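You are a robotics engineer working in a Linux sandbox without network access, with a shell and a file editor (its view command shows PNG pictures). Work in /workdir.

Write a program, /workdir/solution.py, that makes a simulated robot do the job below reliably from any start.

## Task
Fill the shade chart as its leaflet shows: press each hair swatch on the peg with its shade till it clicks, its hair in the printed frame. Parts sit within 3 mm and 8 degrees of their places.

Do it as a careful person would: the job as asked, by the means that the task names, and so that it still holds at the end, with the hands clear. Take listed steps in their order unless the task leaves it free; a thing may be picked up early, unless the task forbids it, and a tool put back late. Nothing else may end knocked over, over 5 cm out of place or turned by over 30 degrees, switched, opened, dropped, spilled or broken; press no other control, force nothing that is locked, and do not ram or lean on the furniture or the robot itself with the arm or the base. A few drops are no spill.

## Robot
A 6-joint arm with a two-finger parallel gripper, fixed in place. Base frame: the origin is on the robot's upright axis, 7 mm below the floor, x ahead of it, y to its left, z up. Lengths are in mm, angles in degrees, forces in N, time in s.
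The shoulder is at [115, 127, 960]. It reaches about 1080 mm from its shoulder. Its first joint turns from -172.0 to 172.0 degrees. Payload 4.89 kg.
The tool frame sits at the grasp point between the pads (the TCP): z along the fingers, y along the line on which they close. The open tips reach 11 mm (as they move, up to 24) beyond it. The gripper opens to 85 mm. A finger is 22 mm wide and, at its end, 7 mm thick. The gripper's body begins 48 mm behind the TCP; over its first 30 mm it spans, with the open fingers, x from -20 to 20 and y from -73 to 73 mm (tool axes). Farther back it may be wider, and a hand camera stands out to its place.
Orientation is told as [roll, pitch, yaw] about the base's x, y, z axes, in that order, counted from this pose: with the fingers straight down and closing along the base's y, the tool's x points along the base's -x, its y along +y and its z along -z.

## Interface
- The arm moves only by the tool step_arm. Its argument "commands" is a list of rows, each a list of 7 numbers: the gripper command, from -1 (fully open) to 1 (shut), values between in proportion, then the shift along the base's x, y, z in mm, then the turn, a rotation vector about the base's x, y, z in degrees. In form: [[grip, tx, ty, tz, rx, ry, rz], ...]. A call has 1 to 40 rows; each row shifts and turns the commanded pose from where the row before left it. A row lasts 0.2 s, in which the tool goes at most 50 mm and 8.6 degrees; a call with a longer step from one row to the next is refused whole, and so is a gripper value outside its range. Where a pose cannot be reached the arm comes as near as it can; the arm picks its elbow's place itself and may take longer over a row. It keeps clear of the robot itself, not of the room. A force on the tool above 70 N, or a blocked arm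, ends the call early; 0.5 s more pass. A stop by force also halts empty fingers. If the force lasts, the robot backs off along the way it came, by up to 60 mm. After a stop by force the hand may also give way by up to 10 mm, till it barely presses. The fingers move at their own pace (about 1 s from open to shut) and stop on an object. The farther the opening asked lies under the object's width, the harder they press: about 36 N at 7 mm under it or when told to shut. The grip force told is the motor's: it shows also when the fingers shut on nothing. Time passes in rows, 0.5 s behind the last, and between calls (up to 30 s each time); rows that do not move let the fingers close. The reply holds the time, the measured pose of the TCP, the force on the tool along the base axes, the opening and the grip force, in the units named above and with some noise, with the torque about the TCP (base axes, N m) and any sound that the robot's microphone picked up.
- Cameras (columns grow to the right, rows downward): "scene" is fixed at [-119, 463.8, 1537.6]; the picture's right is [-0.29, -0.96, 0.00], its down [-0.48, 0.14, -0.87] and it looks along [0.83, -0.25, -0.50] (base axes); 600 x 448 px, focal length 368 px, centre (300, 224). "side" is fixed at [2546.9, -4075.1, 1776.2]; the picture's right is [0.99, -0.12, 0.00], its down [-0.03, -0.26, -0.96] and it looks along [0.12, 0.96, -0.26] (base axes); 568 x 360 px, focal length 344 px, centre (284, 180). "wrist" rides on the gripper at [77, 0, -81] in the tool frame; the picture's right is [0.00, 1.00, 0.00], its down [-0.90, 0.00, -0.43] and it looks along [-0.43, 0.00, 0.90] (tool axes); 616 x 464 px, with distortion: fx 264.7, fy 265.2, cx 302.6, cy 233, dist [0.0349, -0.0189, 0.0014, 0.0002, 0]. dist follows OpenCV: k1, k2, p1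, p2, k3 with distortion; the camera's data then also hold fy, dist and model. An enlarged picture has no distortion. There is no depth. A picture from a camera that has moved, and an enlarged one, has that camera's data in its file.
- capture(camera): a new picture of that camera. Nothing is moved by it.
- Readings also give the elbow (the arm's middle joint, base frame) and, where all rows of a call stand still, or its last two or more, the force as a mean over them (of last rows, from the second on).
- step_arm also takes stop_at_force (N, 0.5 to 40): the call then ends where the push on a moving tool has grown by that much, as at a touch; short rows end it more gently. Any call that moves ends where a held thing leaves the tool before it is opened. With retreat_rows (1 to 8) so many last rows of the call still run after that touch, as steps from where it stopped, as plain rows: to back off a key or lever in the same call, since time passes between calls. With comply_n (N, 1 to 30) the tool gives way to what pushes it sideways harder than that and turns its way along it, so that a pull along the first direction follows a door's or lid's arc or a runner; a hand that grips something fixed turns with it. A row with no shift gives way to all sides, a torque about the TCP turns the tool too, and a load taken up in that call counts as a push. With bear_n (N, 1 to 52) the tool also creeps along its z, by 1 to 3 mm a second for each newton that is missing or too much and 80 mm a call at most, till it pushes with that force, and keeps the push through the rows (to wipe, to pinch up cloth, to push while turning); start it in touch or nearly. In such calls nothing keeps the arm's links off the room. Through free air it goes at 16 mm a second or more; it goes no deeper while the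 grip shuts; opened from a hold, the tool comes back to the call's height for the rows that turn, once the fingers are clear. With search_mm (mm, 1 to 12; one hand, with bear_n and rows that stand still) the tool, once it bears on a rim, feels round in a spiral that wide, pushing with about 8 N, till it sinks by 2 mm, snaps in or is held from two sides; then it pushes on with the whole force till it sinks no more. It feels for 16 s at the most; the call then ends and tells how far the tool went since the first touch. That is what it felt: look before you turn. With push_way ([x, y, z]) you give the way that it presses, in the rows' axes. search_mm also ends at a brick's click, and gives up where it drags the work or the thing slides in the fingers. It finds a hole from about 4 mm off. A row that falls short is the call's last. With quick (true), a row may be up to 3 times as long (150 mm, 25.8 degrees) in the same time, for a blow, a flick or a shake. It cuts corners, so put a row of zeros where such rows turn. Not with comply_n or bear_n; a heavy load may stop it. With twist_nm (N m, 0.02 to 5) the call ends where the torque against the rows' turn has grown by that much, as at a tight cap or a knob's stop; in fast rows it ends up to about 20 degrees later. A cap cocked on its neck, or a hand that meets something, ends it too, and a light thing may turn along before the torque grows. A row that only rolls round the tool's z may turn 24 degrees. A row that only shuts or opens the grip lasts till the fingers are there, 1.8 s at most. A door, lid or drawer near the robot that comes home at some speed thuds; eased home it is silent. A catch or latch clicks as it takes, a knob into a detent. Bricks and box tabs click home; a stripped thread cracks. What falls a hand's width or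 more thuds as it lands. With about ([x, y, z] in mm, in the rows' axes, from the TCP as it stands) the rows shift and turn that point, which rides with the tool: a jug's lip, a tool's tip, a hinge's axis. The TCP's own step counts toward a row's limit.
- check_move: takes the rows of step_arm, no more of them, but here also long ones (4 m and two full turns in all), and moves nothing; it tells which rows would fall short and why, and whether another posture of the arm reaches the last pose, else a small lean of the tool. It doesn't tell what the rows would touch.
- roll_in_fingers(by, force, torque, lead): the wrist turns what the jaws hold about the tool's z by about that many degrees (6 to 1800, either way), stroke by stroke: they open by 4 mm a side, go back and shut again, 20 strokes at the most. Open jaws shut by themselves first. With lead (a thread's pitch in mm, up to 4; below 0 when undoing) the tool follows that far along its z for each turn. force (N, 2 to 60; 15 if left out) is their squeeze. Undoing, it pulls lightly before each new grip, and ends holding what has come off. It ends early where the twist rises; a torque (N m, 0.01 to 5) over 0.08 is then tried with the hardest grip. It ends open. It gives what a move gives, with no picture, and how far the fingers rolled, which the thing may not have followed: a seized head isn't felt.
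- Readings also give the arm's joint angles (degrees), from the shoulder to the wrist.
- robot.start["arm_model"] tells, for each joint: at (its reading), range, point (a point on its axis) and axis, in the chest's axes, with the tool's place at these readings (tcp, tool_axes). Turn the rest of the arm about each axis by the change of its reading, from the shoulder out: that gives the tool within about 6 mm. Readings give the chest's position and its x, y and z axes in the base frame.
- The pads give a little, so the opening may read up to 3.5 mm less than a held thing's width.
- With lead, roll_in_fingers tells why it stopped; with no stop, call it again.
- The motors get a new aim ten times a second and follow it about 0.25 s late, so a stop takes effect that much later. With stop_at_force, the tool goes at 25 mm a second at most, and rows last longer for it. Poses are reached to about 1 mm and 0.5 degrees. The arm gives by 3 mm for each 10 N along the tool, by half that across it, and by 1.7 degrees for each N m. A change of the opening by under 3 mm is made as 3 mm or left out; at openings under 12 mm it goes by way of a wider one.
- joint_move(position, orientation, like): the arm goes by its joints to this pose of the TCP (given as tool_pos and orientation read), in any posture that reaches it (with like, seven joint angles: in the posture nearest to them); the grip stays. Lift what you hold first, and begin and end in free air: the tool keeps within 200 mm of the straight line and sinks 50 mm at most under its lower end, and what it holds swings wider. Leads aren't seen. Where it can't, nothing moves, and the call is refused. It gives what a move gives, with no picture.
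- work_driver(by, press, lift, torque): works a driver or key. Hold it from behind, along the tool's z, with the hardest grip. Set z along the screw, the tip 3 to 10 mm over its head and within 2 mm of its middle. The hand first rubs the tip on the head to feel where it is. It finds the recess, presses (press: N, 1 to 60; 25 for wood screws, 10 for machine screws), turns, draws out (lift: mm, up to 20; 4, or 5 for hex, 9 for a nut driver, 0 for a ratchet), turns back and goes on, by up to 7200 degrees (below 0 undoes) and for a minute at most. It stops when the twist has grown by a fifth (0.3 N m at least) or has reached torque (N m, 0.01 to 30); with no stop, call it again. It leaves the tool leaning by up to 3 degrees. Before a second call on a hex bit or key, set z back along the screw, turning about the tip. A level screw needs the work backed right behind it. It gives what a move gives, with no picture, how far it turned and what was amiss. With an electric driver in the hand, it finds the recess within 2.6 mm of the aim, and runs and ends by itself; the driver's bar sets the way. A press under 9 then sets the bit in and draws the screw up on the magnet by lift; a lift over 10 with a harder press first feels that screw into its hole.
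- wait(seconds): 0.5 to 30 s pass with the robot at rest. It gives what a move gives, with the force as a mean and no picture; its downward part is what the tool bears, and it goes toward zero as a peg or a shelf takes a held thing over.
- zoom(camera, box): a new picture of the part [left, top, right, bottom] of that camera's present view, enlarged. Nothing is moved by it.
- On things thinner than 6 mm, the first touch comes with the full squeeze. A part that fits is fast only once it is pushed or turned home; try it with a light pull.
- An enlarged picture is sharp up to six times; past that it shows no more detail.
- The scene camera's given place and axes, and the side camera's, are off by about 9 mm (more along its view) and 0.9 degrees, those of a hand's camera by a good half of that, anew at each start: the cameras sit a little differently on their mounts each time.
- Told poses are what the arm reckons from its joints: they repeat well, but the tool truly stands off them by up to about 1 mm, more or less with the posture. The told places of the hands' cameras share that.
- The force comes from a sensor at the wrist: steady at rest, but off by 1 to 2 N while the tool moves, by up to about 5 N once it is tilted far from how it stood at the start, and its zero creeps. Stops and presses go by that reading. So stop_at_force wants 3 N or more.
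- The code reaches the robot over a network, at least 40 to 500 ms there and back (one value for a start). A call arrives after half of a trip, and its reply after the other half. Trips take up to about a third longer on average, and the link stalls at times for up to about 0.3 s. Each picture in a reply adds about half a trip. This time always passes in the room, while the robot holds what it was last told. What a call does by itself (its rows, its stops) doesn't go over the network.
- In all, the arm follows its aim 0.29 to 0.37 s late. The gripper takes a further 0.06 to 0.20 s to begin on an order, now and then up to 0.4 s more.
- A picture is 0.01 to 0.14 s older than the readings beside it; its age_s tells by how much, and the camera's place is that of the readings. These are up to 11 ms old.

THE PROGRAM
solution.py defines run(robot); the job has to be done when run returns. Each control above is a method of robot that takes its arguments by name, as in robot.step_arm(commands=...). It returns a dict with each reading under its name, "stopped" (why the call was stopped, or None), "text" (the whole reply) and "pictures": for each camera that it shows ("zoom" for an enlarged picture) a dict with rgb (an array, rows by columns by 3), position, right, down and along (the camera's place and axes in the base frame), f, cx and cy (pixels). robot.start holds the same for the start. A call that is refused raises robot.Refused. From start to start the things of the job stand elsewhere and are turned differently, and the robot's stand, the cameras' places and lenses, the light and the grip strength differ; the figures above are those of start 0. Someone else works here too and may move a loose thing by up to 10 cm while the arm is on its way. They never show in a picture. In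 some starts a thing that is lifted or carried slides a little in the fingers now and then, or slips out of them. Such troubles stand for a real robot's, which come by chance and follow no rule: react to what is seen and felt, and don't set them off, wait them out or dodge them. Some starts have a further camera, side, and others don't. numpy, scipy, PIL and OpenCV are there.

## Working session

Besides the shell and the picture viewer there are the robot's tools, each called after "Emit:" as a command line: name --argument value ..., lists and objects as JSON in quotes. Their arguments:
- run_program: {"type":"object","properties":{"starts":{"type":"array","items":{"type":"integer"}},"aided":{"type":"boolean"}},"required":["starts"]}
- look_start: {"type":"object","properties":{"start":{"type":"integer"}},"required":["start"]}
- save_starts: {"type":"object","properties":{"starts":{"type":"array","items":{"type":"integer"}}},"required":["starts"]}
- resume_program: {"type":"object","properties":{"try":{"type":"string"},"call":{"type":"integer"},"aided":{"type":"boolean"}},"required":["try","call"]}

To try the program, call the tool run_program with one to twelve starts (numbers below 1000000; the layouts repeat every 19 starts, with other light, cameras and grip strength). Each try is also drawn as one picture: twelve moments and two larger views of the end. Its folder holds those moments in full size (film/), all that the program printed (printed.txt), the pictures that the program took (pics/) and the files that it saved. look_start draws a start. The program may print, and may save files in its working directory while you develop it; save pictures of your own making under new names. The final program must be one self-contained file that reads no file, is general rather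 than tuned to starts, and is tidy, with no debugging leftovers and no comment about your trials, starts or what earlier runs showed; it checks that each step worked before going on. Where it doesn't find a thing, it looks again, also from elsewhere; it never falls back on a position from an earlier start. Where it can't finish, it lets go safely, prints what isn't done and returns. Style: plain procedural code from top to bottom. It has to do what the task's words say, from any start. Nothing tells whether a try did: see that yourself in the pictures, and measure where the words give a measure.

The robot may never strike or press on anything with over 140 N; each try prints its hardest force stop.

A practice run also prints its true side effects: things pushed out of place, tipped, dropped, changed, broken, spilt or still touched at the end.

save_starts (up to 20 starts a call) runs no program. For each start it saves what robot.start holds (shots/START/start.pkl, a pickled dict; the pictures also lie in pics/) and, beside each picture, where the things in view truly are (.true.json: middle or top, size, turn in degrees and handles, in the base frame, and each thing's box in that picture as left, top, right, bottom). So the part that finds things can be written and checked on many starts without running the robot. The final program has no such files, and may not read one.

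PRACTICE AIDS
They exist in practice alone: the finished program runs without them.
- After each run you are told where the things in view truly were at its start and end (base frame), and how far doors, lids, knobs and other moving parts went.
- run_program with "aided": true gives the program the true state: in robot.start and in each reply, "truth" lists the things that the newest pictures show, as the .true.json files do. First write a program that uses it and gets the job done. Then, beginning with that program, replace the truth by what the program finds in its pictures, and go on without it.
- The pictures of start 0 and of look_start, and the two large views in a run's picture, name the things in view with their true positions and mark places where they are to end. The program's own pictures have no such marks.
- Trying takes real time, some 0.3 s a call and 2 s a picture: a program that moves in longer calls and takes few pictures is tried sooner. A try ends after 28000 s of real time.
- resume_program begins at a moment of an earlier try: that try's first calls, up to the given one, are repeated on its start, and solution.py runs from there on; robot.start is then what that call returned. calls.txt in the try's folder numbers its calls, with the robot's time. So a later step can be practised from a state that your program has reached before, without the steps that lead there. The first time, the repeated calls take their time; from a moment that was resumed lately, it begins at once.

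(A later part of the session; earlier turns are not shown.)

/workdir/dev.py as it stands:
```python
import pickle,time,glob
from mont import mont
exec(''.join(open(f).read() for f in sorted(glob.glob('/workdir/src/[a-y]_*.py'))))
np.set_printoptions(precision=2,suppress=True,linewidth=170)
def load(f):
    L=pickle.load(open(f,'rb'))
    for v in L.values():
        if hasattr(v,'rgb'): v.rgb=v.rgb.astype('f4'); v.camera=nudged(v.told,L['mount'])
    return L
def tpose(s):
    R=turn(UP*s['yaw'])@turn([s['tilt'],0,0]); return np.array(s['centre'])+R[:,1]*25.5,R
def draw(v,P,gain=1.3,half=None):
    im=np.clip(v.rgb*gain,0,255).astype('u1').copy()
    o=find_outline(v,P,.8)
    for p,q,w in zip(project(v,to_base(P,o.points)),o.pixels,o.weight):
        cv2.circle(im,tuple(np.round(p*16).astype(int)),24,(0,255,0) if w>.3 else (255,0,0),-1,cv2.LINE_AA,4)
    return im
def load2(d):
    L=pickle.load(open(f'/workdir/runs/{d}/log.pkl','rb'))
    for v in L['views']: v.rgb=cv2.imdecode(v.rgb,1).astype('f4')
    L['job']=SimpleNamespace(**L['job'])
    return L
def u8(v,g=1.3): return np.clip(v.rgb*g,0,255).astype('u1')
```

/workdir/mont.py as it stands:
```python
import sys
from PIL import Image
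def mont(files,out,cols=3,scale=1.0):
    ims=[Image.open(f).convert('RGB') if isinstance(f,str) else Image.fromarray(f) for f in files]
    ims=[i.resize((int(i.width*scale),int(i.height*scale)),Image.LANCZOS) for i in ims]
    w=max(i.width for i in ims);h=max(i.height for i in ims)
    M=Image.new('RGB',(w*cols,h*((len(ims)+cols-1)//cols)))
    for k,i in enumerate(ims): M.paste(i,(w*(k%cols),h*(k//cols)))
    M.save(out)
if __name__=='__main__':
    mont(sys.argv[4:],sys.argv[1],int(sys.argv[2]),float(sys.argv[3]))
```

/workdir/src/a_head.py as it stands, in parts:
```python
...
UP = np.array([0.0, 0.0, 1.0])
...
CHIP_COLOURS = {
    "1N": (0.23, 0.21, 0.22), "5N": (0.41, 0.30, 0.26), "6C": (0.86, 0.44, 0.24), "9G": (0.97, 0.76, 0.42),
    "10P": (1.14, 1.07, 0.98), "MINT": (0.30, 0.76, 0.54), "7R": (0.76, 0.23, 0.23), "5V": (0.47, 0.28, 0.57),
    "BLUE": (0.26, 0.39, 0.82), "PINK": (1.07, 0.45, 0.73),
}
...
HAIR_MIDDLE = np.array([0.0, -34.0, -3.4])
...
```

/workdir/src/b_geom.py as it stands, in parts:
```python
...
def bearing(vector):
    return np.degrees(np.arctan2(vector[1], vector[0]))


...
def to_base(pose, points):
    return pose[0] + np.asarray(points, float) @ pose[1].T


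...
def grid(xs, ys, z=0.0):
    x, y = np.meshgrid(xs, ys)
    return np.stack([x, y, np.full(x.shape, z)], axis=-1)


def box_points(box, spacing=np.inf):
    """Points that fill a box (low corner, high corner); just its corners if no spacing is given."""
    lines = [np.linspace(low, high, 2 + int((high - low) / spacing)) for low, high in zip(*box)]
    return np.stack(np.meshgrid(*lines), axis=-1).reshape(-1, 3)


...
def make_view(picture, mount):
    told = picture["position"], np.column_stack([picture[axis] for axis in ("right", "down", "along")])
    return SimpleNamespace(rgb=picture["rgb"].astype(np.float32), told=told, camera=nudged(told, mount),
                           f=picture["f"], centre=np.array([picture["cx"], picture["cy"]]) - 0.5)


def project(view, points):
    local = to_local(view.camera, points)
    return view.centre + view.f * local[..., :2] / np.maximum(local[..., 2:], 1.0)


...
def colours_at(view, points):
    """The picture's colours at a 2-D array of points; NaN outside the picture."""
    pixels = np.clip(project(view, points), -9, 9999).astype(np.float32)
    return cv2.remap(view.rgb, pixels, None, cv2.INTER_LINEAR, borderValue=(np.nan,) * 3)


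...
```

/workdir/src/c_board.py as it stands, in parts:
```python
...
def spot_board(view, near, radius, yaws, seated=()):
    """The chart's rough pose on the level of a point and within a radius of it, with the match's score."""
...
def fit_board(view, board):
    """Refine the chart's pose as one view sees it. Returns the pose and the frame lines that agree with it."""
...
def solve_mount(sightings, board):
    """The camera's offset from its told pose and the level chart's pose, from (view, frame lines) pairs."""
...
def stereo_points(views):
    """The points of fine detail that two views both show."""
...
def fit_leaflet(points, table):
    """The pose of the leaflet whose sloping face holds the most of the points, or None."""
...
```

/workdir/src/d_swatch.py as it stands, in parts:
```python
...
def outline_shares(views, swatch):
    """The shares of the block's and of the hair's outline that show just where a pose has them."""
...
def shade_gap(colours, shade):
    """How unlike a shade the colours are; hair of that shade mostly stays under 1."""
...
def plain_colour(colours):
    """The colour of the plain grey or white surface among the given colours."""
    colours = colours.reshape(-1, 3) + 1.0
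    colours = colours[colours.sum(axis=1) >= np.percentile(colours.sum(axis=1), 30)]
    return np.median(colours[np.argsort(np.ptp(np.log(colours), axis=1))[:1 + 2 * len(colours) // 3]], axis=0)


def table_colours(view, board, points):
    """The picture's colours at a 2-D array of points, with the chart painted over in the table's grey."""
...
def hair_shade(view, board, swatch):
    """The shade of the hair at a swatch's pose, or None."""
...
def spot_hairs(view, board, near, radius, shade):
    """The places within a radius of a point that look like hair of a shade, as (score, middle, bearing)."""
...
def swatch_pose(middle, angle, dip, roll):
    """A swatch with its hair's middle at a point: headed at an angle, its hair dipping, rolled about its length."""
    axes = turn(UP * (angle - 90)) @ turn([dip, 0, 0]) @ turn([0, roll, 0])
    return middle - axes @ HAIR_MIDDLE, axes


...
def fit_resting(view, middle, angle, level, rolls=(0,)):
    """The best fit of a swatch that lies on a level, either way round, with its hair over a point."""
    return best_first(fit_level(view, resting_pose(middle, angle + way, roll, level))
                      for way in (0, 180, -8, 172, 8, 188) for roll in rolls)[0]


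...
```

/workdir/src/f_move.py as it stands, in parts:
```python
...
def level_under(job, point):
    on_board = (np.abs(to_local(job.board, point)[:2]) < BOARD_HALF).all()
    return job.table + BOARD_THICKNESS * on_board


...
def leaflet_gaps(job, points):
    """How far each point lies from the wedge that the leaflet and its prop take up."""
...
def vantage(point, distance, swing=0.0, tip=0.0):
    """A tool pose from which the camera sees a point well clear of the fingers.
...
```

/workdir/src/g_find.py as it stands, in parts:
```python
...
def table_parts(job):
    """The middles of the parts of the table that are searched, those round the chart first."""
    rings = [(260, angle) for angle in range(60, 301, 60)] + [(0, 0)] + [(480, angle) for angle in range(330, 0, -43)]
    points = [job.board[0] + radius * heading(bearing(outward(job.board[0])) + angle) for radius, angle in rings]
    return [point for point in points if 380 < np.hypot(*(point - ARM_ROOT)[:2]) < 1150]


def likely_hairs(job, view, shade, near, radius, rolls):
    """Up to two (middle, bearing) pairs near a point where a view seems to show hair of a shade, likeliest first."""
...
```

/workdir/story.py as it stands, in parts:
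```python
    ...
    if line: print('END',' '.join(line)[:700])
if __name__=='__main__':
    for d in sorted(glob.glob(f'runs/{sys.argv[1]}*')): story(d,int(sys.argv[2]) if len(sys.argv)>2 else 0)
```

Emit:
run_program --starts '[110,111,112,113,114,115,116,117,118]'

```text
start 110: the program ran to its end; ended at 417 s after 257 calls; force stops 0; side effects: none; picture: runs/026_start110/film.png
truly, at the start (base frame, mm): shade chart board middle [432.0, 634.0, 758.0], turned -8.0 degrees; hair swatch middle [689.0, 577.0, 756.0], turned 125.0 degrees; hair swatch middle [252.0, 738.0, 756.0], turned 92.0 degrees; hair swatch middle [502.0, 436.0, 756.0], turned -30.0 degrees; hair swatch middle [253.0, 482.0, 756.0], turned -171.0 degrees; hair swatch middle [626.0, 632.0, 756.0], turned 161.0 degrees; hair swatch middle [201.0, 857.0, 756.0], turned 158.0 degrees; hair swatch middle [193.0, 656.0, 756.0], turned -35.0 degrees; hair swatch middle [426.0, 454.0, 756.0], turned 158.0 degrees; hair swatch middle [156.0, 514.0, 756.0], turned 154.0 degrees
truly, at the end (base frame, mm): shade chart board middle [433.0, 635.0, 758.0], turned -8.0 degrees; hair swatch middle [339.0, 685.0, 771.0], turned -7.0 degrees; hair swatch middle [388.0, 678.0, 771.0], turned -8.0 degrees; hair swatch middle [438.0, 671.0, 771.0], turned -8.0 degrees; hair swatch middle [488.0, 664.0, 771.0], turned -8.0 degrees; hair swatch middle [537.0, 657.0, 771.0], turned -8.0 degrees; hair swatch middle [326.0, 590.0, 771.0], turned -8.0 degrees; hair swatch middle [375.0, 583.0, 771.0], turned -9.0 degrees; hair swatch middle [425.0, 576.0, 771.0], turned -8.0 degrees; hair swatch middle [474.0, 569.0, 771.0], turned -8.0 degrees; hair swatch middle [524.0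, 562.0, 771.0], turned -9.0 degrees; shade chart leaflet middle [483.0, 868.0, 880.0], turned -6.0 degrees
The chart is filled.

start 111: the program ran to its end; ended at 368 s after 232 calls; force stops 0; side effects: none; picture: runs/026_start111/film.png
truly, at the start (base frame, mm): shade chart board middle [253.0, 671.0, 746.0], turned 2.0 degrees; hair swatch middle [439.0, 784.0, 744.0], turned -35.0 degrees; hair swatch middle [79.0, 763.0, 744.0], turned -174.0 degrees; hair swatch middle [483.0, 678.0, 744.0], turned 9.0 degrees; hair swatch middle [63.0, 497.0, 744.0], turned -12.0 degrees; hair swatch middle [363.0, 496.0, 744.0], turned 126.0 degrees; hair swatch middle [575.0, 787.0, 744.0], turned 123.0 degrees; hair swatch middle [5.0, 651.0, 744.0], turned 20.0 degrees; hair swatch middle [79.0, 646.0, 744.0], turned 18.0 degrees; hair swatch middle [545.0, 516.0, 744.0], turned 72.0 degrees; hair swatch middle [-12.0, 558.0, 744.0], turned -138.0 degrees
truly, at the end (base frame, mm): shade chart board middle [253.0, 671.0, 746.0], turned 2.0 degrees; hair swatch middle [152.0, 704.0, 758.0], turned 2.0 degrees; hair swatch middle [202.0, 706.0, 758.0], turned 2.0 degrees; hair swatch middle [252.0, 708.0, 758.0], turned 2.0 degrees; hair swatch middle [302.0, 709.0, 758.0], turned 2.0 degrees; hair swatch middle [352.0, 711.0, 758.0], turned 2.0 degrees; hair swatch middle [155.0, 609.0, 758.0], turned 2.0 degrees; hair swatch middle [205.0, 610.0, 758.0], turned 2.0 degrees; hair swatch middle [255.0, 612.0, 758.0], turned 2.0 degrees; hair swatch middle [305.0, 613.0, 758.0], turned 2.0 degrees; hair swatch middle [355.0, 615.0, 758.0], turned 2.0 degrees; shade chart leaflet middle [233.0, 923.0, 868.0], turned 2.0 degrees
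The chart is filled.

start 112: the program ran to its end; ended at 464 s after 274 calls; force stops 0; side effects: none; picture: runs/026_start112/film.png
truly, at the start (base frame, mm): shade chart board middle [707.0, 438.0, 741.0], turned -40.0 degrees; hair swatch middle [914.0, 388.0, 739.0], turned 124.0 degrees; hair swatch middle [463.0, 399.0, 739.0], turned 10.0 degrees; hair swatch middle [864.0, 133.0, 739.0], turned 112.0 degrees; hair swatch middle [599.0, 606.0, 739.0], turned 125.0 degrees; hair swatch middle [602.0, 307.0, 739.0], turned 146.0 degrees; hair swatch middle [1007.0, 344.0, 739.0], turned 85.0 degrees; hair swatch middle [527.0, 323.0, 739.0], turned 18.0 degrees; hair swatch middle [380.0, 453.0, 739.0], turned -91.0 degrees; hair swatch middle [859.0, 268.0, 739.0], turned 170.0 degrees; hair swatch middle [520.0, 628.0, 739.0], turned -45.0 degrees
truly, at the end (base frame, mm): shade chart board middle [707.0, 438.0, 741.0], turned -40.0 degrees; hair swatch middle [654.0, 530.0, 753.0], turned -40.0 degrees; hair swatch middle [692.0, 498.0, 753.0], turned -40.0 degrees; hair swatch middle [730.0, 466.0, 753.0], turned -40.0 degrees; hair swatch middle [769.0, 434.0, 753.0], turned -40.0 degrees; hair swatch middle [807.0, 402.0, 753.0], turned -40.0 degrees; hair swatch middle [592.0, 457.0, 753.0], turned -40.0 degrees; hair swatch middle [631.0, 424.0, 753.0], turned -40.0 degrees; hair swatch middle [669.0, 392.0, 753.0], turned -40.0 degrees; hair swatch middle [707.0, 360.0, 753.0], turned -40.0 degrees; hair swatch middle [746.0, 328.0, 753.0], turned -40.0 degrees; shade chart leaflet middle [855.0, 630.0, 863.0], turned -38.0 degrees
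The chart is filled.

start 113: the program ran to its end; ended at 338 s after 227 calls; force stops 0; side effects: none; picture: runs/026_start113/film.png
truly, at the start (base frame, mm): shade chart board middle [605.0, 367.0, 745.0], turned -43.0 degrees; hair swatch middle [800.0, 244.0, 743.0], turned -42.0 degrees; hair swatch middle [501.0, 504.0, 743.0], turned -33.0 degrees; hair swatch middle [773.0, 115.0, 743.0], turned -70.0 degrees; hair swatch middle [504.0, 605.0, 743.0], turned 135.0 degrees; hair swatch middle [558.0, 140.0, 743.0], turned 158.0 degrees; hair swatch middle [660.0, 142.0, 743.0], turned -95.0 degrees; hair swatch middle [405.0, 510.0, 743.0], turned 22.0 degrees; hair swatch middle [388.0, 289.0, 743.0], turned -161.0 degrees; hair swatch middle [891.0, 222.0, 743.0], turned 173.0 degrees; hair swatch middle [310.0, 409.0, 743.0], turned 24.0 degrees
truly, at the end (base frame, mm): shade chart board middle [605.0, 367.0, 745.0], turned -43.0 degrees; hair swatch middle [556.0, 462.0, 758.0], turned -43.0 degrees; hair swatch middle [593.0, 428.0, 758.0], turned -43.0 degrees; hair swatch middle [630.0, 394.0, 758.0], turned -43.0 degrees; hair swatch middle [667.0, 360.0, 758.0], turned -42.0 degrees; hair swatch middle [703.0, 326.0, 758.0], turned -43.0 degrees; hair swatch middle [491.0, 391.0, 758.0], turned -43.0 degrees; hair swatch middle [528.0, 357.0, 758.0], turned -43.0 degrees; hair swatch middle [565.0, 323.0, 758.0], turned -43.0 degrees; hair swatch middle [602.0, 289.0, 758.0], turned -42.0 degrees; hair swatch middle [638.0, 255.0, 758.0], turned -43.0 degrees; shade chart leaflet middle [766.0, 533.0, 867.0], turned -42.0 degrees
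The chart is filled.

start 114: the program ran to its end; ended at 590 s after 356 calls; force stops 0; side effects: none; picture: runs/026_start114/film.png
truly, at the start (base frame, mm): shade chart board middle [725.0, 352.0, 756.0], turned -40.0 degrees; hair swatch middle [795.0, 97.0, 754.0], turned 171.0 degrees; hair swatch middle [528.0, 401.0, 754.0], turned -20.0 degrees; hair swatch middle [845.0, 182.0, 754.0], turned -68.0 degrees; hair swatch middle [438.0, 359.0, 754.0], turned -20.0 degrees; hair swatch middle [917.0, 101.0, 754.0], turned 109.0 degrees; hair swatch middle [668.0, 159.0, 754.0], turned -107.0 degrees; hair swatch middle [606.0, 508.0, 754.0], turned -11.0 degrees; hair swatch middle [671.0, 648.0, 754.0], turned -9.0 degrees; hair swatch middle [953.0, 252.0, 754.0], turned 91.0 degrees; hair swatch middle [573.0, 597.0, 754.0], turned 89.0 degrees
truly, at the end (base frame, mm): shade chart board middle [725.0, 352.0, 756.0], turned -40.0 degrees; hair swatch middle [672.0, 444.0, 768.0], turned -40.0 degrees; hair swatch middle [710.0, 412.0, 768.0], turned -41.0 degrees; hair swatch middle [748.0, 380.0, 768.0], turned -40.0 degrees; hair swatch middle [787.0, 348.0, 768.0], turned -40.0 degrees; hair swatch middle [825.0, 315.0, 768.0], turned -41.0 degrees; hair swatch middle [610.0, 371.0, 768.0], turned -40.0 degrees; hair swatch middle [648.0, 339.0, 768.0], turned -40.0 degrees; hair swatch middle [686.0, 307.0, 768.0], turned -41.0 degrees; hair swatch middle [725.0, 274.0, 768.0], turned -40.0 degrees; hair swatch middle [763.0, 242.0, 768.0], turned -41.0 degrees; shade chart leaflet middle [901.0, 509.0, 878.0], turned -38.0 degrees
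The chart is filled.

start 115: the program ran to its end; ended at 485 s after 247 calls; force stops 0; side effects: none; picture: runs/026_start115/film.png
truly, at the start (base frame, mm): shade chart board middle [434.0, 782.0, 761.0], turned -3.0 degrees; hair swatch middle [707.0, 696.0, 758.0], turned 61.0 degrees; hair swatch middle [163.0, 886.0, 758.0], turned -45.0 degrees; hair swatch middle [557.0, 604.0, 758.0], turned 45.0 degrees; hair swatch middle [231.0, 661.0, 758.0], turned -129.0 degrees; hair swatch middle [347.0, 634.0, 758.0], turned 76.0 degrees; hair swatch middle [479.0, 579.0, 758.0], turned 172.0 degrees; hair swatch middle [152.0, 787.0, 758.0], turned 123.0 degrees; hair swatch middle [153.0, 630.0, 758.0], turned -29.0 degrees; hair swatch middle [689.0, 595.0, 758.0], turned 133.0 degrees; hair swatch middle [293.0, 574.0, 758.0], turned 59.0 degrees
truly, at the end (base frame, mm): shade chart board middle [432.0, 778.0, 761.0], turned -4.0 degrees; hair swatch middle [334.0, 821.0, 773.0], turned -3.0 degrees; hair swatch middle [384.0, 817.0, 773.0], turned -3.0 degrees; hair swatch middle [434.0, 814.0, 773.0], turned -3.0 degrees; hair swatch middle [483.0, 811.0, 773.0], turned -4.0 degrees; hair swatch middle [534.0, 808.0, 773.0], turned -3.0 degrees; hair swatch middle [328.0, 725.0, 773.0], turned -3.0 degrees; hair swatch middle [378.0, 722.0, 773.0], turned -3.0 degrees; hair swatch middle [428.0, 719.0, 773.0], turned -4.0 degrees; hair swatch middle [478.0, 715.0, 773.0], turned -3.0 degrees; hair swatch middle [528.0, 712.0, 773.0], turned -3.0 degrees; shade chart leaflet middle [438.0, 1022.0, 882.0], turned -1.0 degrees
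The chart is filled.

start 116: the program ran to its end; ended at 430 s after 274 calls; force stops 0; side effects: none; picture: runs/026_start116/film.png
truly, at the start (base frame, mm): shade chart board middle [331.0, 675.0, 744.0], turned 2.0 degrees; hair swatch middle [723.0, 647.0, 742.0], turned 179.0 degrees; hair swatch middle [116.0, 807.0, 742.0], turned 27.0 degrees; hair swatch middle [331.0, 491.0, 742.0], turned -72.0 degrees; hair swatch middle [101.0, 520.0, 742.0], turned -128.0 degrees; hair swatch middle [571.0, 649.0, 742.0], turned 85.0 degrees; hair swatch middle [506.0, 500.0, 742.0], turned 56.0 degrees; hair swatch middle [76.0, 673.0, 742.0], turned -95.0 degrees; hair swatch middle [166.0, 606.0, 742.0], turned -4.0 degrees; hair swatch middle [631.0, 567.0, 742.0], turned 68.0 degrees; hair swatch middle [221.0, 478.0, 742.0], turned -19.0 degrees
truly, at the end (base frame, mm): shade chart board middle [331.0, 673.0, 744.0], turned 2.0 degrees; hair swatch middle [230.0, 706.0, 757.0], turned 3.0 degrees; hair swatch middle [280.0, 708.0, 757.0], turned 2.0 degrees; hair swatch middle [330.0, 709.0, 757.0], turned 3.0 degrees; hair swatch middle [380.0, 711.0, 757.0], turned 3.0 degrees; hair swatch middle [430.0, 713.0, 757.0], turned 2.0 degrees; hair swatch middle [233.0, 610.0, 757.0], turned 1.0 degrees; hair swatch middle [283.0, 612.0, 757.0], turned 2.0 degrees; hair swatch middle [333.0, 613.0, 757.0], turned 3.0 degrees; hair swatch middle [383.0, 615.0, 757.0], turned 3.0 degrees; hair swatch middle [434.0, 617.0, 757.0], turned 3.0 degrees; shade chart leaflet middle [395.0, 930.0, 866.0], turned 3.0 degrees
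The chart is filled.

start 117: the program ran to its end; ended at 469 s after 271 calls; force stops 0; side effects: none; picture: runs/026_start117/film.png
truly, at the start (base frame, mm): shade chart board middle [242.0, 680.0, 760.0], turned 7.0 degrees; hair swatch middle [535.0, 815.0, 757.0], turned 153.0 degrees; hair swatch middle [-32.0, 739.0, 757.0], turned -63.0 degrees; hair swatch middle [438.0, 770.0, 757.0], turned -148.0 degrees; hair swatch middle [79.0, 493.0, 757.0], turned 156.0 degrees; hair swatch middle [459.0, 631.0, 757.0], turned 124.0 degrees; hair swatch middle [557.0, 612.0, 757.0], turned 108.0 degrees; hair swatch middle [-42.0, 656.0, 757.0], turned 41.0 degrees; hair swatch middle [19.0, 594.0, 757.0], turned 100.0 degrees; hair swatch middle [380.0, 524.0, 757.0], turned 65.0 degrees; hair swatch middle [216.0, 496.0, 757.0], turned 144.0 degrees; shade chart leaflet middle [218.0, 935.0, 882.0], turned 6.0 degrees
truly, at the end (base frame, mm): shade chart board middle [242.0, 679.0, 760.0], turned 7.0 degrees; hair swatch middle [139.0, 703.0, 772.0], turned 7.0 degrees; hair swatch middle [188.0, 709.0, 772.0], turned 7.0 degrees; hair swatch middle [238.0, 715.0, 772.0], turned 7.0 degrees; hair swatch middle [288.0, 722.0, 772.0], turned 8.0 degrees; hair swatch middle [337.0, 728.0, 772.0], turned 8.0 degrees; hair swatch middle [151.0, 608.0, 772.0], turned 7.0 degrees; hair swatch middle [200.0, 614.0, 772.0], turned 8.0 degrees; hair swatch middle [250.0, 620.0, 772.0], turned 7.0 degrees; hair swatch middle [299.0, 626.0, 772.0], turned 7.0 degrees; hair swatch middle [349.0, 632.0, 772.0], turned 7.0 degrees; shade chart leaflet middle [218.0, 935.0, 882.0], turned 6.0 degrees
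The chart is filled.

start 118: the program ran to its end; ended at 552 s after 301 calls; force stops 0; side effects: none; picture: runs/026_start118/film.png
truly, at the start (base frame, mm): shade chart board middle [272.0, 767.0, 747.0], turned -5.0 degrees; hair swatch middle [39.0, 608.0, 745.0], turned -95.0 degrees; hair swatch middle [63.0, 756.0, 745.0], turned -101.0 degrees; hair swatch middle [375.0, 569.0, 745.0], turned -138.0 degrees; hair swatch middle [-23.0, 962.0, 745.0], turned -173.0 degrees; hair swatch middle [265.0, 590.0, 745.0], turned 118.0 degrees
truly, at the end (base frame, mm): shade chart board middle [272.0, 766.0, 747.0], turned -5.0 degrees; hair swatch middle [176.0, 812.0, 759.0], turned -6.0 degrees; hair swatch middle [226.0, 807.0, 759.0], turned -5.0 degrees; hair swatch middle [275.0, 803.0, 759.0], turned -6.0 degrees; hair swatch middle [325.0, 798.0, 759.0], turned -6.0 degrees; hair swatch middle [375.0, 793.0, 759.0], turned -5.0 degrees; hair swatch middle [167.0, 716.0, 759.0], turned -6.0 degrees; hair swatch middle [217.0, 712.0, 759.0], turned -6.0 degrees; hair swatch middle [266.0, 707.0, 759.0], turned -6.0 degrees; hair swatch middle [317.0, 702.0, 759.0], turned -5.0 degrees; hair swatch middle [366.0, 698.0, 759.0], turned -6.0 degrees; shade chart leaflet middle [256.0, 1016.0, 869.0], turned 2.0 degrees
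The chart is filled.
```

```bash
cd /workdir && ls runs/025_start103; cat runs/025_start103/printed.txt | cut -c1-200; cat runs/02[56]*/calls.txt | sed -E 's/[0-9.]+/N/g' | sort | uniq -c; cat runs/025_start103/pics/0[56]*_zoom.json | head -c 700; cmp solution.py final_v1.py
```

```text
calls.txt
film
film.png
pics
printed.txt
solution.py
The chart is filled.
   3376 N N s step_arm
   1804 N N s zoom
{"position": [513.7, 556.4, 1211.0], "right": [-0.7756, 0.6312, -0.0052], "down": [0.5486, 0.6781, 0.489], "along": [0.3122, 0.3764, -0.8722], "f": 447.5, "cx": 304.9, "cy": 389.4, "age_s": 0.02}{"position": [513.7, 556.3, 1211.1], "right": [-0.7756, 0.6313, -0.0053], "down": [0.5485, 0.6779, 0.4894], "along": [0.3125, 0.3767, -0.872], "f": 1318.5, "cx": 395.2, "cy": 407.1, "age_s": 0.029}{"position": [513.7, 556.3, 1211.1], "right": [-0.7756, 0.6313, -0.0053], "down": [0.5485, 0.6779, 0.4894], "along": [0.3125, 0.3766, -0.872], "f": 1318.5, "cx": 196.9, "cy": 228.6, "age_s": 0.031}{"position": [-78.8, 717.2, 916.7], "right": [-0.7989, -0.6012, 0.0168], "down": [-0.5338, 0.7217, 0.4408], "al
```

```bash
cd /workdir && cat > t7.py <<'E'
from dev import *
import json
from PIL import Image
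def view(f):
    j=json.load(open(f[:-4]+'.json')); j={k:np.array(v) for k,v in j.items()}; j['rgb']=np.array(Image.open(f).convert('RGB')); return make_view(j,np.zeros(6))
ims=[]
for d in sorted(glob.glob('runs/02[56]*')):
    fs=sorted(glob.glob(d+'/pics/*_zoom.png'))
    im=np.array(Image.open(fs[-11]).convert('RGB'))[::-1,::-1]; im=np.clip(im*(200/np.percentile(im,90)),0,255).astype('u1').copy()
    cv2.putText(im,d[-3:],(5,40),0,1.4,(255,255,0),3); ims.append(im)
mont(ims,'m_end.png',5,0.62)
E
python3 t7.py; for d in runs/02[56]*; do echo -n "${d: -3} "; awk '{printf "%s", ($4=="zoom"?"Z":".")}' $d/calls.txt | sed -E 's/^.{20,80}Z{4,}//; s/\.Z\.{5}ZZ\.{7}Z/ o/g; s/\.Z\.{5}ZZ\.{8,9}Z/ s/g'; echo; done
```

```text
100 .ZZ o o o o.Z........Z.Z.Z o o o o o o.ZZ.ZZZZZZZZZZ
101 .ZZZ.ZZZ.ZZ o o.Z...........Z.Z.Z o o o o.Z........Z.Z.Z s s o o.ZZ.ZZZZZZZZZZ
102 .ZZZ o o o o o o o o o.Z.......Z.Z.Z o.ZZ.ZZZZZZZZZZ
103 .ZZ.ZZ.ZZZ.Z.Z.Z.Z.Z.Z.Z.Z.Z.Z.Z.Z.Z.Z.Z.Z.Z.Z.Z.Z.Z.Z.Z.Z.Z.Z.Z.Z.Z o o o o.Z...........Z.Z.Z.Z.....Z....Z.Z.Z.Z...........Z.Z.Z o o o s o o.ZZ.ZZZZZZZZZZ
104 .ZZZ o o.Z...........Z.Z.Z o o o o o o o o.ZZ.ZZZZZZZZZZ
105 .ZZZ s s.Z...........Z.Z.Z.Z......ZZ.Z.Z.Z o o o o o s s s.ZZ.ZZZZZZZZZZ
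106 .ZZ.ZZ.ZZZ.Z.Z.ZZZ.Z o s.Z...........Z.Z.Z s s.Z.Z.Z.Z.Z.Z.Z.Z.Z.Z.Z.Z.Z.Z.Z........Z.Z.Z s..Z......ZZ.......Z o s o o.ZZ.ZZZZZZZZZZ
107 .ZZZ.ZZZ.ZZ.Z...........Z.Z.Z.Z......ZZ.Z.Z.Z.Z...........Z.Z.Z o.Z...........Z.Z.Z o o o o o o o o o.ZZ.ZZZZZZZZZZ
108 .Z.ZZ s s.Z......ZZ.Z.Z.Z o o o o o s..Z............Z.Z.Z o s.ZZ.ZZZZZZZZZZ
109  o o o o o o o o o o.ZZ.ZZZZZZZZZZ
110 .ZZ.ZZZ.Z.ZZ o o o s o o s o o.Z...........Z.Z.Z o.ZZ.ZZZZZZZZZZ
111 .ZZZ o o o o o o o o o o.ZZ.ZZZZZZZZZZ
112 .ZZZ.ZZZ.ZZZ.ZZZ o.Z......ZZ.Z.Z.Z o o o o.Z...........Z.Z.Z o o.Z........Z.Z.Z o o s.ZZ.ZZZZZZZZZZ
113 .ZZ.ZZZ.ZZZ o o o o o o o o o o.ZZ.ZZZZZZZZZZ
114 .ZZ o o.Z........Z.Z.Z.Z............Z.Z.Z o o.Z........Z.Z.Z.Z.......Z.Z.Z o o o.Z...........Z.Z.Z o.Z........Z.Z.Z.Z........Z.Z.Z.Z...........Z.Z.Z o o.ZZ.ZZZZZZZZZZ
115 .Z...........Z.Z.Z o o o s o o o o s o.ZZ.ZZZZZZZZZZ
116 .ZZ.Z........Z.Z.Z o o o o.Z.....ZZ...............Z.Z.Z o s o o o o.ZZ.ZZZZZZZZZZ
117 .ZZZ.ZZZ o s o o s.Z.......Z.Z.Z o o.Z........Z.Z.Z o.Z.Z.Z.Z o o.ZZ.ZZZZZZZZZZ
118 .Z.ZZ.ZZ o s.Z...........Z.Z.Z o.Z......Z.Z.Z.Z o o o o.Z........Z.Z.Z.Z...........Z.Z.Z o o o.ZZ.ZZZZZZZZZZ
```

View /workdir/m_end.png

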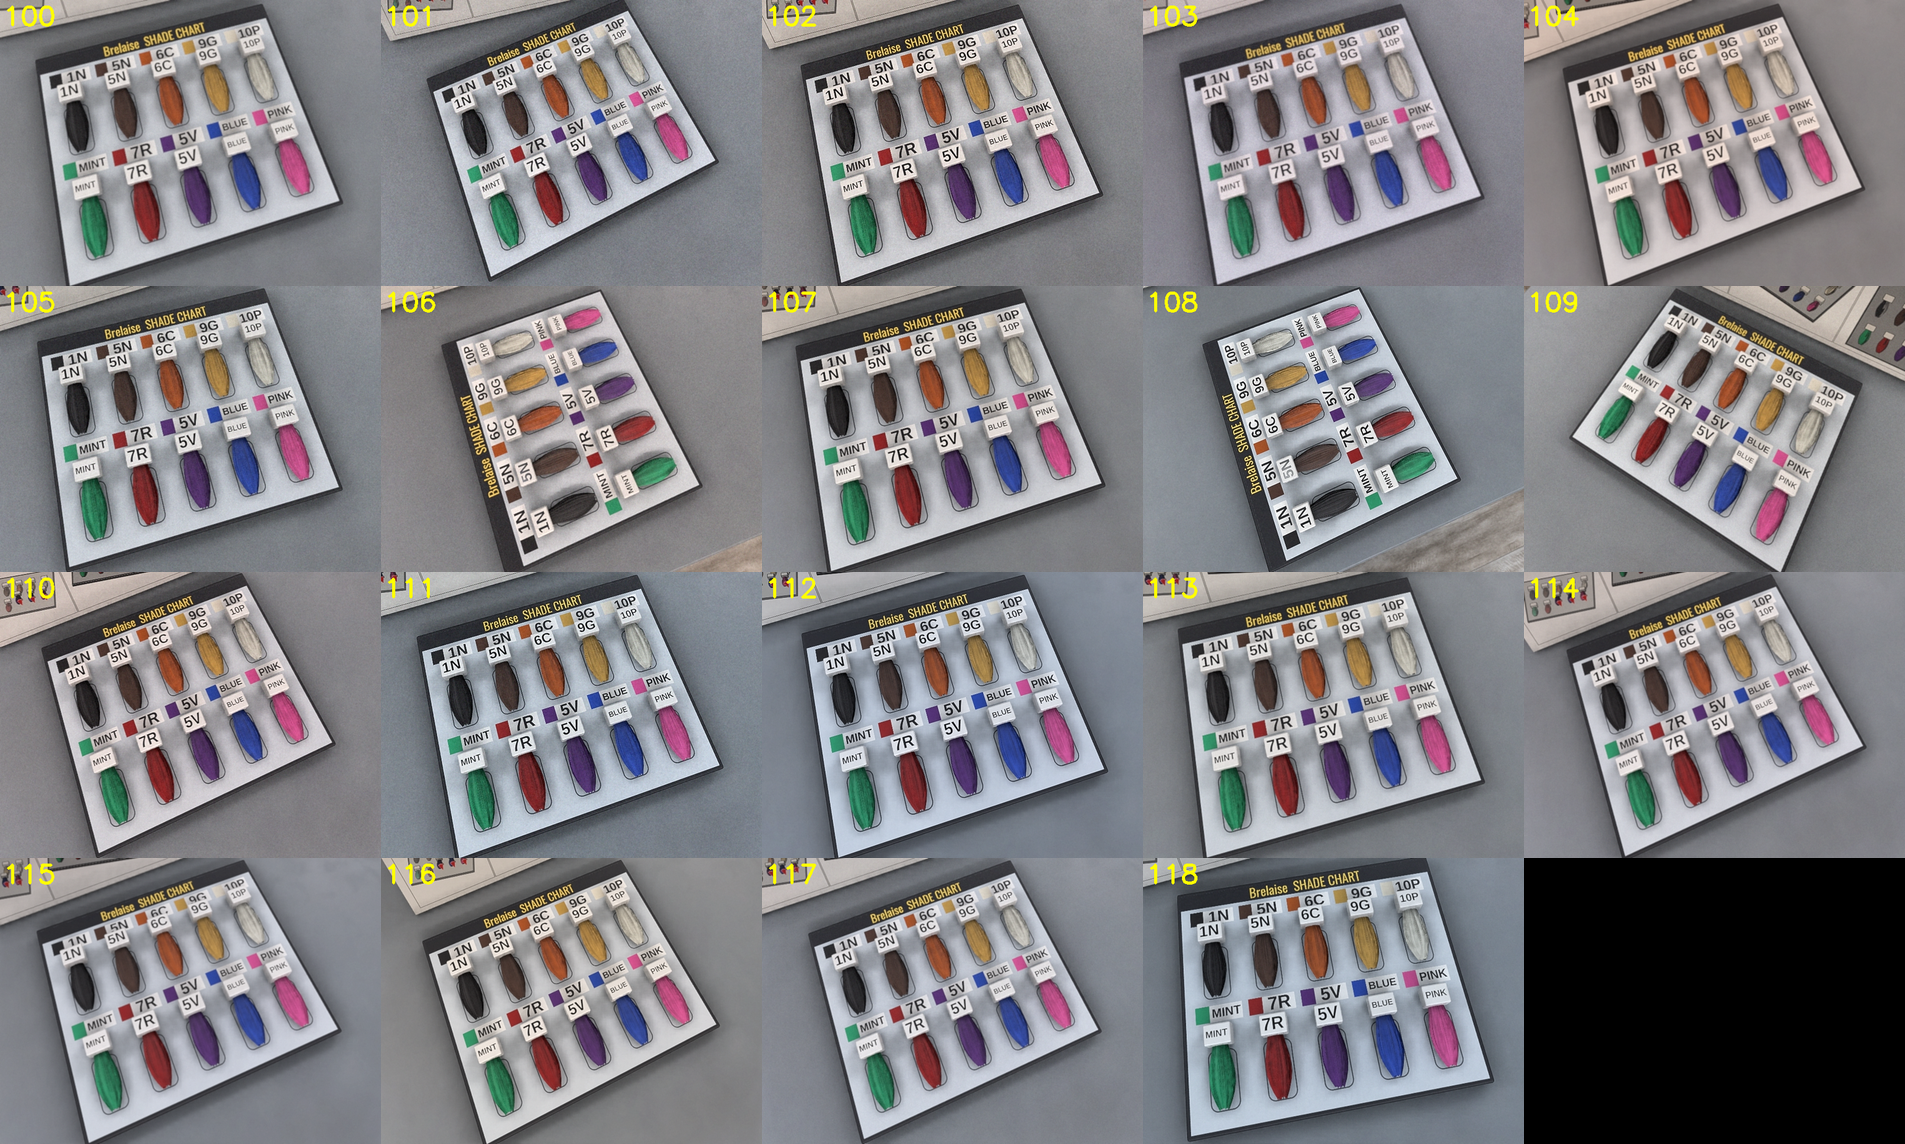

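```bash
cd /workdir && cat > t8.py <<'E'
from dev import *
import json,sys
from PIL import Image
def view(f,m=np.zeros(6)):
    j=json.load(open(f[:-4]+'.json')); j={k:np.array(v) for k,v in j.items()}; j['rgb']=np.array(Image.open(f).convert('RGB')); return make_view(j,m)
def files(d): return sorted(glob.glob('runs/'+d+'/pics/*_zoom.png'))
def lab(f):
    im=np.array(Image.open(f).convert('RGB')); cv2.putText(im,f.split('/')[-1][:3],(5,40),0,1.4,(255,255,0),3); return im
if __name__=='__main__':
    fs=files('025_start103'); mont([lab(f) for f in fs[9:58]],'m_b1.png',9,0.34)
E
python3 t8.py
```

```text
(no output)
```

View /workdir/m_b1.png

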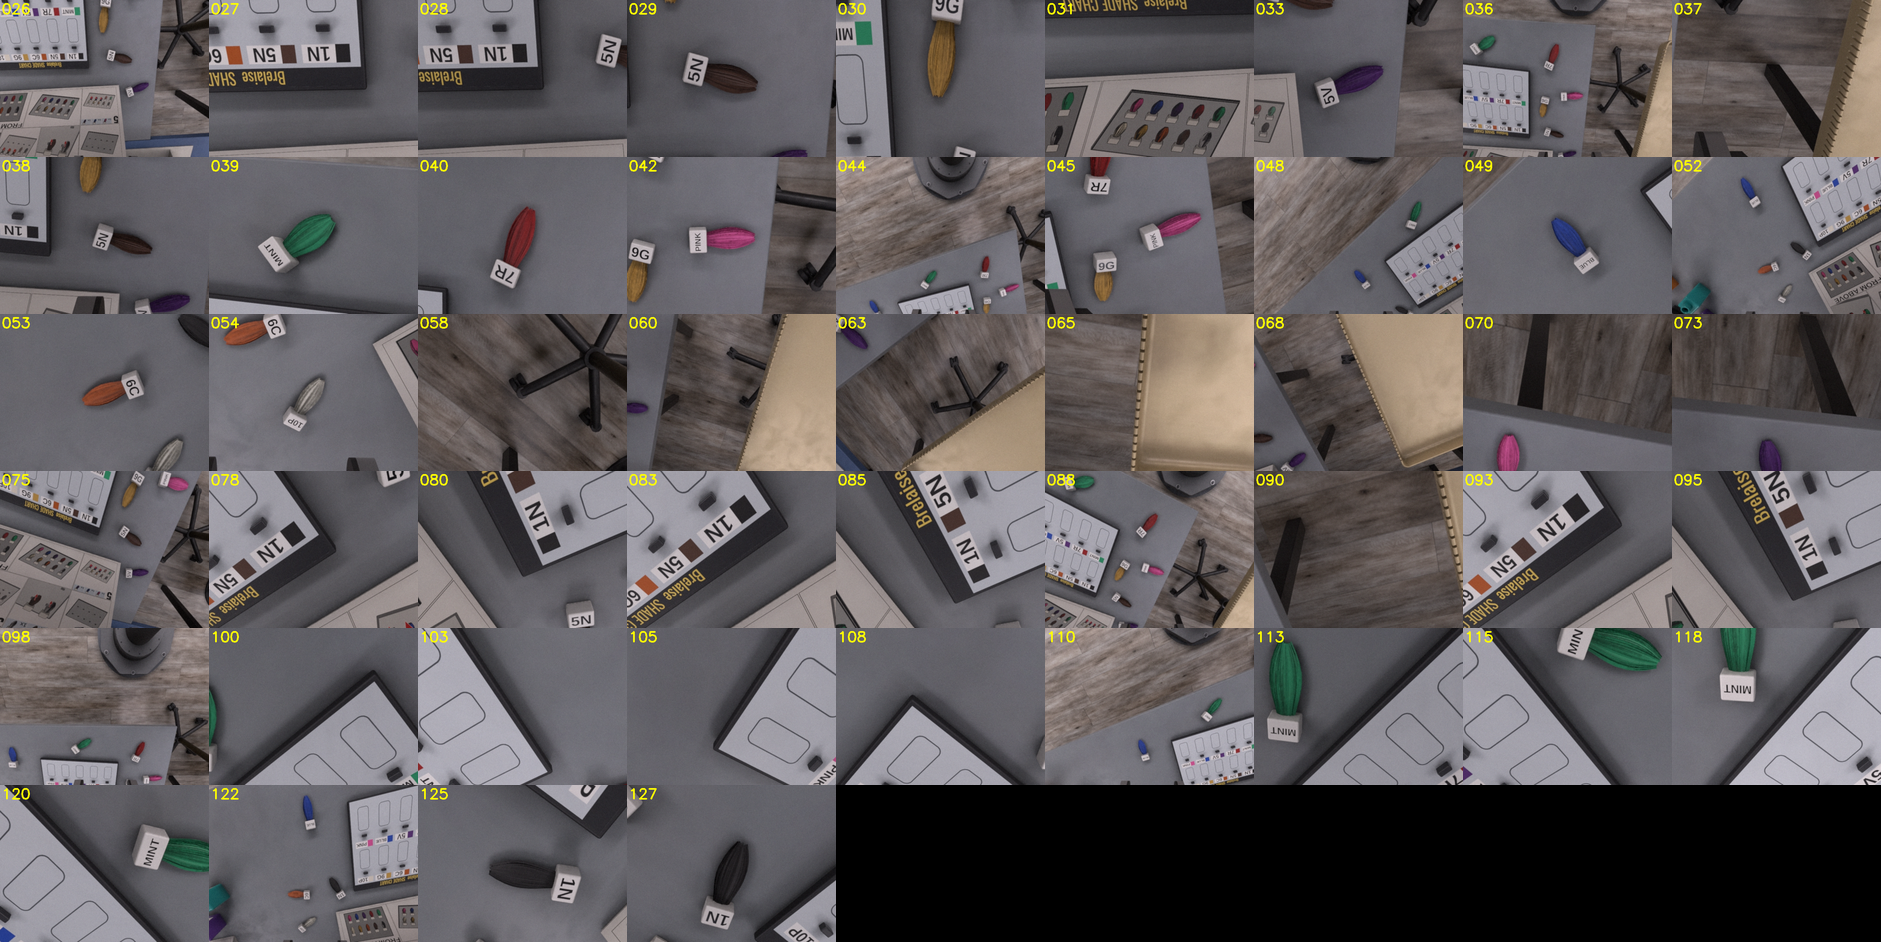

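```bash
cd /workdir && cat > t9.py <<'E'
from t8 import *
def rebuild(d,mid):
    fs=files(d); near=np.array(mid,float)+3*UP
    k=[i for i,f in enumerate(fs) if np.linalg.norm(view(f).told[0]-near)<330][0]
    b=spot_board(view(fs[k-1]),near,60,range(0,360,3))[0]; b=fit_board(view(fs[k-1]),b)[0]; S=[]
    for f in fs[k:k+5]:
        v=view(f); S.append((v,fit_board(v,spot_board(v,b[0],30,[bearing(b[1][:,0])])[0])[1]))
    m,b,mis=solve_mount(S,b)
    J=SimpleNamespace(board=b,mount=m,table=b[0][2]-14,shades=list(CHIP_COLOURS))
    J.leaflet=fit_leaflet(stereo_points([view(f,m) for f in fs[k+5:k+7]]),J.table)
    return J
def why(J,f,shade,p):
    v=view(f,J.mount); p=np.array([*p,J.table+10])
    print(f[-12:],'px',project(v,p))
    for part in table_parts(J):
        if np.linalg.norm(vantage(part,480)[0][:2]-v.told[0][:2])<140 or np.linalg.norm(project(v,part)-[308,232])<60:
            S=spot_hairs(v,J.board,np.append(part[:2],J.table+10),220,shade); print(' part',part,len(S))
            for like,mid,ang in S:
                sw=swatch_pose(mid,ang,0,0)
                hair = colours_at(v, to_base(sw, HAIR_MIDDLE + box_points([(-4, -14, -3), (4, 8, 3)], 0.7)[None]))
                c=np.nanmedian(hair,axis=(0,1))/plain_colour(table_colours(v,J.board,mid+grid(*[np.arange(-45.0, 46.0, 3.0)] * 2)))
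                print('  ','*' if np.linalg.norm(mid-p)<30 else ' ',round(like,2),mid,ang,'leaf',leaflet_gaps(J,np.linspace(mid,v.camera[0],80)).min().round(),hair_shade(v,J.board,sw),c,shade_gap(c,shade).round(2),'fit',round(fit_resting(v,mid,ang,level_under(J,mid))[1],2))
if __name__=='__main__':
    J=rebuild('025_start103',[337,626,746]); print(J.board[0],J.leaflet[0],bearing(J.leaflet[1][:,0]))
    for n in ('048','052','122'): why(J,f'runs/025_start103/pics/{n}_zoom.png','1N',[533,695])
    fs=files('025_start106'); print([f[-12:-9] for f in fs])
E
python3 t9.py
```

```text
[336.68 625.79 749.14] [353.02 798.87 735.14] -5.000000000000008
048_zoom.png px [440.5  455.32]
 part [490.05 415.84 749.14] 8
     0.64 [304.05 287.84 745.14] 132 leaf 497.0 1N [0.27 0.27 0.29] 0.69 fit 0.36
     0.64 [340.05 509.84 745.14] 174 leaf 289.0 1N [0.41 0.4  0.42] 0.91 fit 0.36
     0.62 [276.05 517.84 745.14] 174 leaf 287.0 1N [0.41 0.4  0.42] 0.91 fit 0.32
     0.62 [374.05 505.84 745.14] 174 leaf 290.0 1N [0.43 0.41 0.42] 0.91 fit 0.33
     0.62 [310.05 513.84 745.14] 174 leaf 288.0 1N [0.42 0.4  0.42] 0.87 fit 0.35
     0.61 [410.05 501.84 745.14] 174 leaf 291.0 1N [0.42 0.4  0.42] 0.88 fit 0.38
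     0.61 [332.05 257.84 745.14] 132 leaf 517.0 1N [0.24 0.25 0.27] 1.34 fit 0.22
     0.49 [440.05 497.84 745.14] 174 leaf 292.0 1N [0.43 0.42 0.43] 1.05 fit 0.26
052_zoom.png px [377.73 274.04]
 part [595.19 653.63 749.14] 7
   * 0.96 [535.19 685.63 745.14] 108 leaf 97.0 1N [0.38 0.36 0.36] 0.56 fit 0.89
     0.83 [433.19 719.63 745.14] 174 leaf 72.0 1N [0.36 0.35 0.38] 0.77 fit 0.51
     0.77 [463.19 715.63 745.14] 168 leaf 73.0 1N [0.36 0.35 0.37] 0.7 fit 0.41
     0.45 [475.19 653.63 745.14] 84 leaf 134.0 1N [0.52 0.51 0.53] 1.36 fit 0.34
     0.44 [465.19 569.63 745.14] 84 leaf 219.0 1N [0.51 0.51 0.52] 1.35 fit 0.31
     0.43 [461.19 539.63 745.14] 84 leaf 247.0 1N [0.51 0.51 0.52] 1.42 fit 0.27
     0.42 [471.19 623.63 745.14] 84 leaf 164.0 1N [0.52 0.52 0.53] 1.45 fit 0.28
122_zoom.png px [375.15 302.98]
 part [595.19 653.63 749.14] 8
   * 0.95 [535.19 685.63 745.14] 108 leaf 97.0 1N [0.37 0.35 0.35] 0.52 fit 0.88
     0.85 [431.19 719.63 745.14] 174 leaf 72.0 1N [0.37 0.36 0.39] 0.86 fit 0.54
     0.78 [461.19 715.63 745.14] 168 leaf 73.0 1N [0.37 0.36 0.38] 0.78 fit 0.46
     0.54 [459.19 523.63 745.14] 84 leaf 263.0 1N [0.46 0.45 0.46] 1.09 fit 0.27
     0.54 [463.19 555.63 745.14] 84 leaf 233.0 1N [0.45 0.44 0.46] 1.1 fit 0.3
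     0.54 [471.19 619.63 745.14] 84 leaf 168.0 1N [0.46 0.45 0.47] 1.18 fit 0.35
     0.53 [467.19 585.63 745.14] 84 leaf 202.0 1N [0.46 0.46 0.47] 1.18 fit 0.39
     0.52 [475.19 653.63 745.14] 84 leaf 134.0 1N [0.48 0.48 0.49] 1.29 fit 0.35
['004', '006', '009', '011', '014', '016', '019', '021', '024', '026', '027', '028', '029', '030', '032', '034', '035', '037', '038', '039', '040', '043', '044', '045', '048', '050', '051', '053', '054', '055', '056', '057', '060', '061', '063', '064', '067', '068', '069', '071', '074', '076', '077', '078', '081', '083', '091', '092', '102', '105', '113', '114', '124', '127', '141', '143', '145', '148', '155', '156', '166', '168', '175', '176', '186', '188', '191', '193', '195', '197', '200', '202', '204', '206', '209', '211', '213', '215', '218', '220', '230', '232', '234', '237', '243', '244', '254', '257', '265', '266', '275', '277', '284', '285', '293', '295', '302', '303', '312', '314', '321', '322', '330', '332', '339', '340', '348', '350', '351', '353', '354', '355', '356', '357', '358', '359', '361', '362', '363']
```

```bash
cd /workdir && cat > t10.py <<'E'
from t9 import *
J=rebuild('025_start103',[337,626,746])
P='runs/025_start103/pics/%s_zoom.png'
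w,c=view(P%'036',J.mount),view(P%'037',J.mount)
ims=[]
for mid,ang in likely_hairs(J,w,'1N',table_parts(J)[1],220,(0,))[:1]:
    sw,s=fit_resting(c,mid,ang,J.table); print(mid,s,outline_shares([c],sw),hair_shade(c,J.board,sw)); ims.append(draw(c,sw))
    pickle.dump((c,sw,J.board),open('fp103.pkl','wb'))
P='runs/025_start106/pics/%s_zoom.png'
ims+=[lab(P%n) for n in '188 191 193 195 197 200 202 204 206 209 211 213 215 218 220 230 234'.split()]
mont(ims,'m_b2.png',6,0.45)
E
python3 t10.py
```

```text
[-103.82  747.94  745.14] 0.8361358956760467 [np.float64(0.9787234042553191), np.float64(0.6935483870967742)] 1N
```

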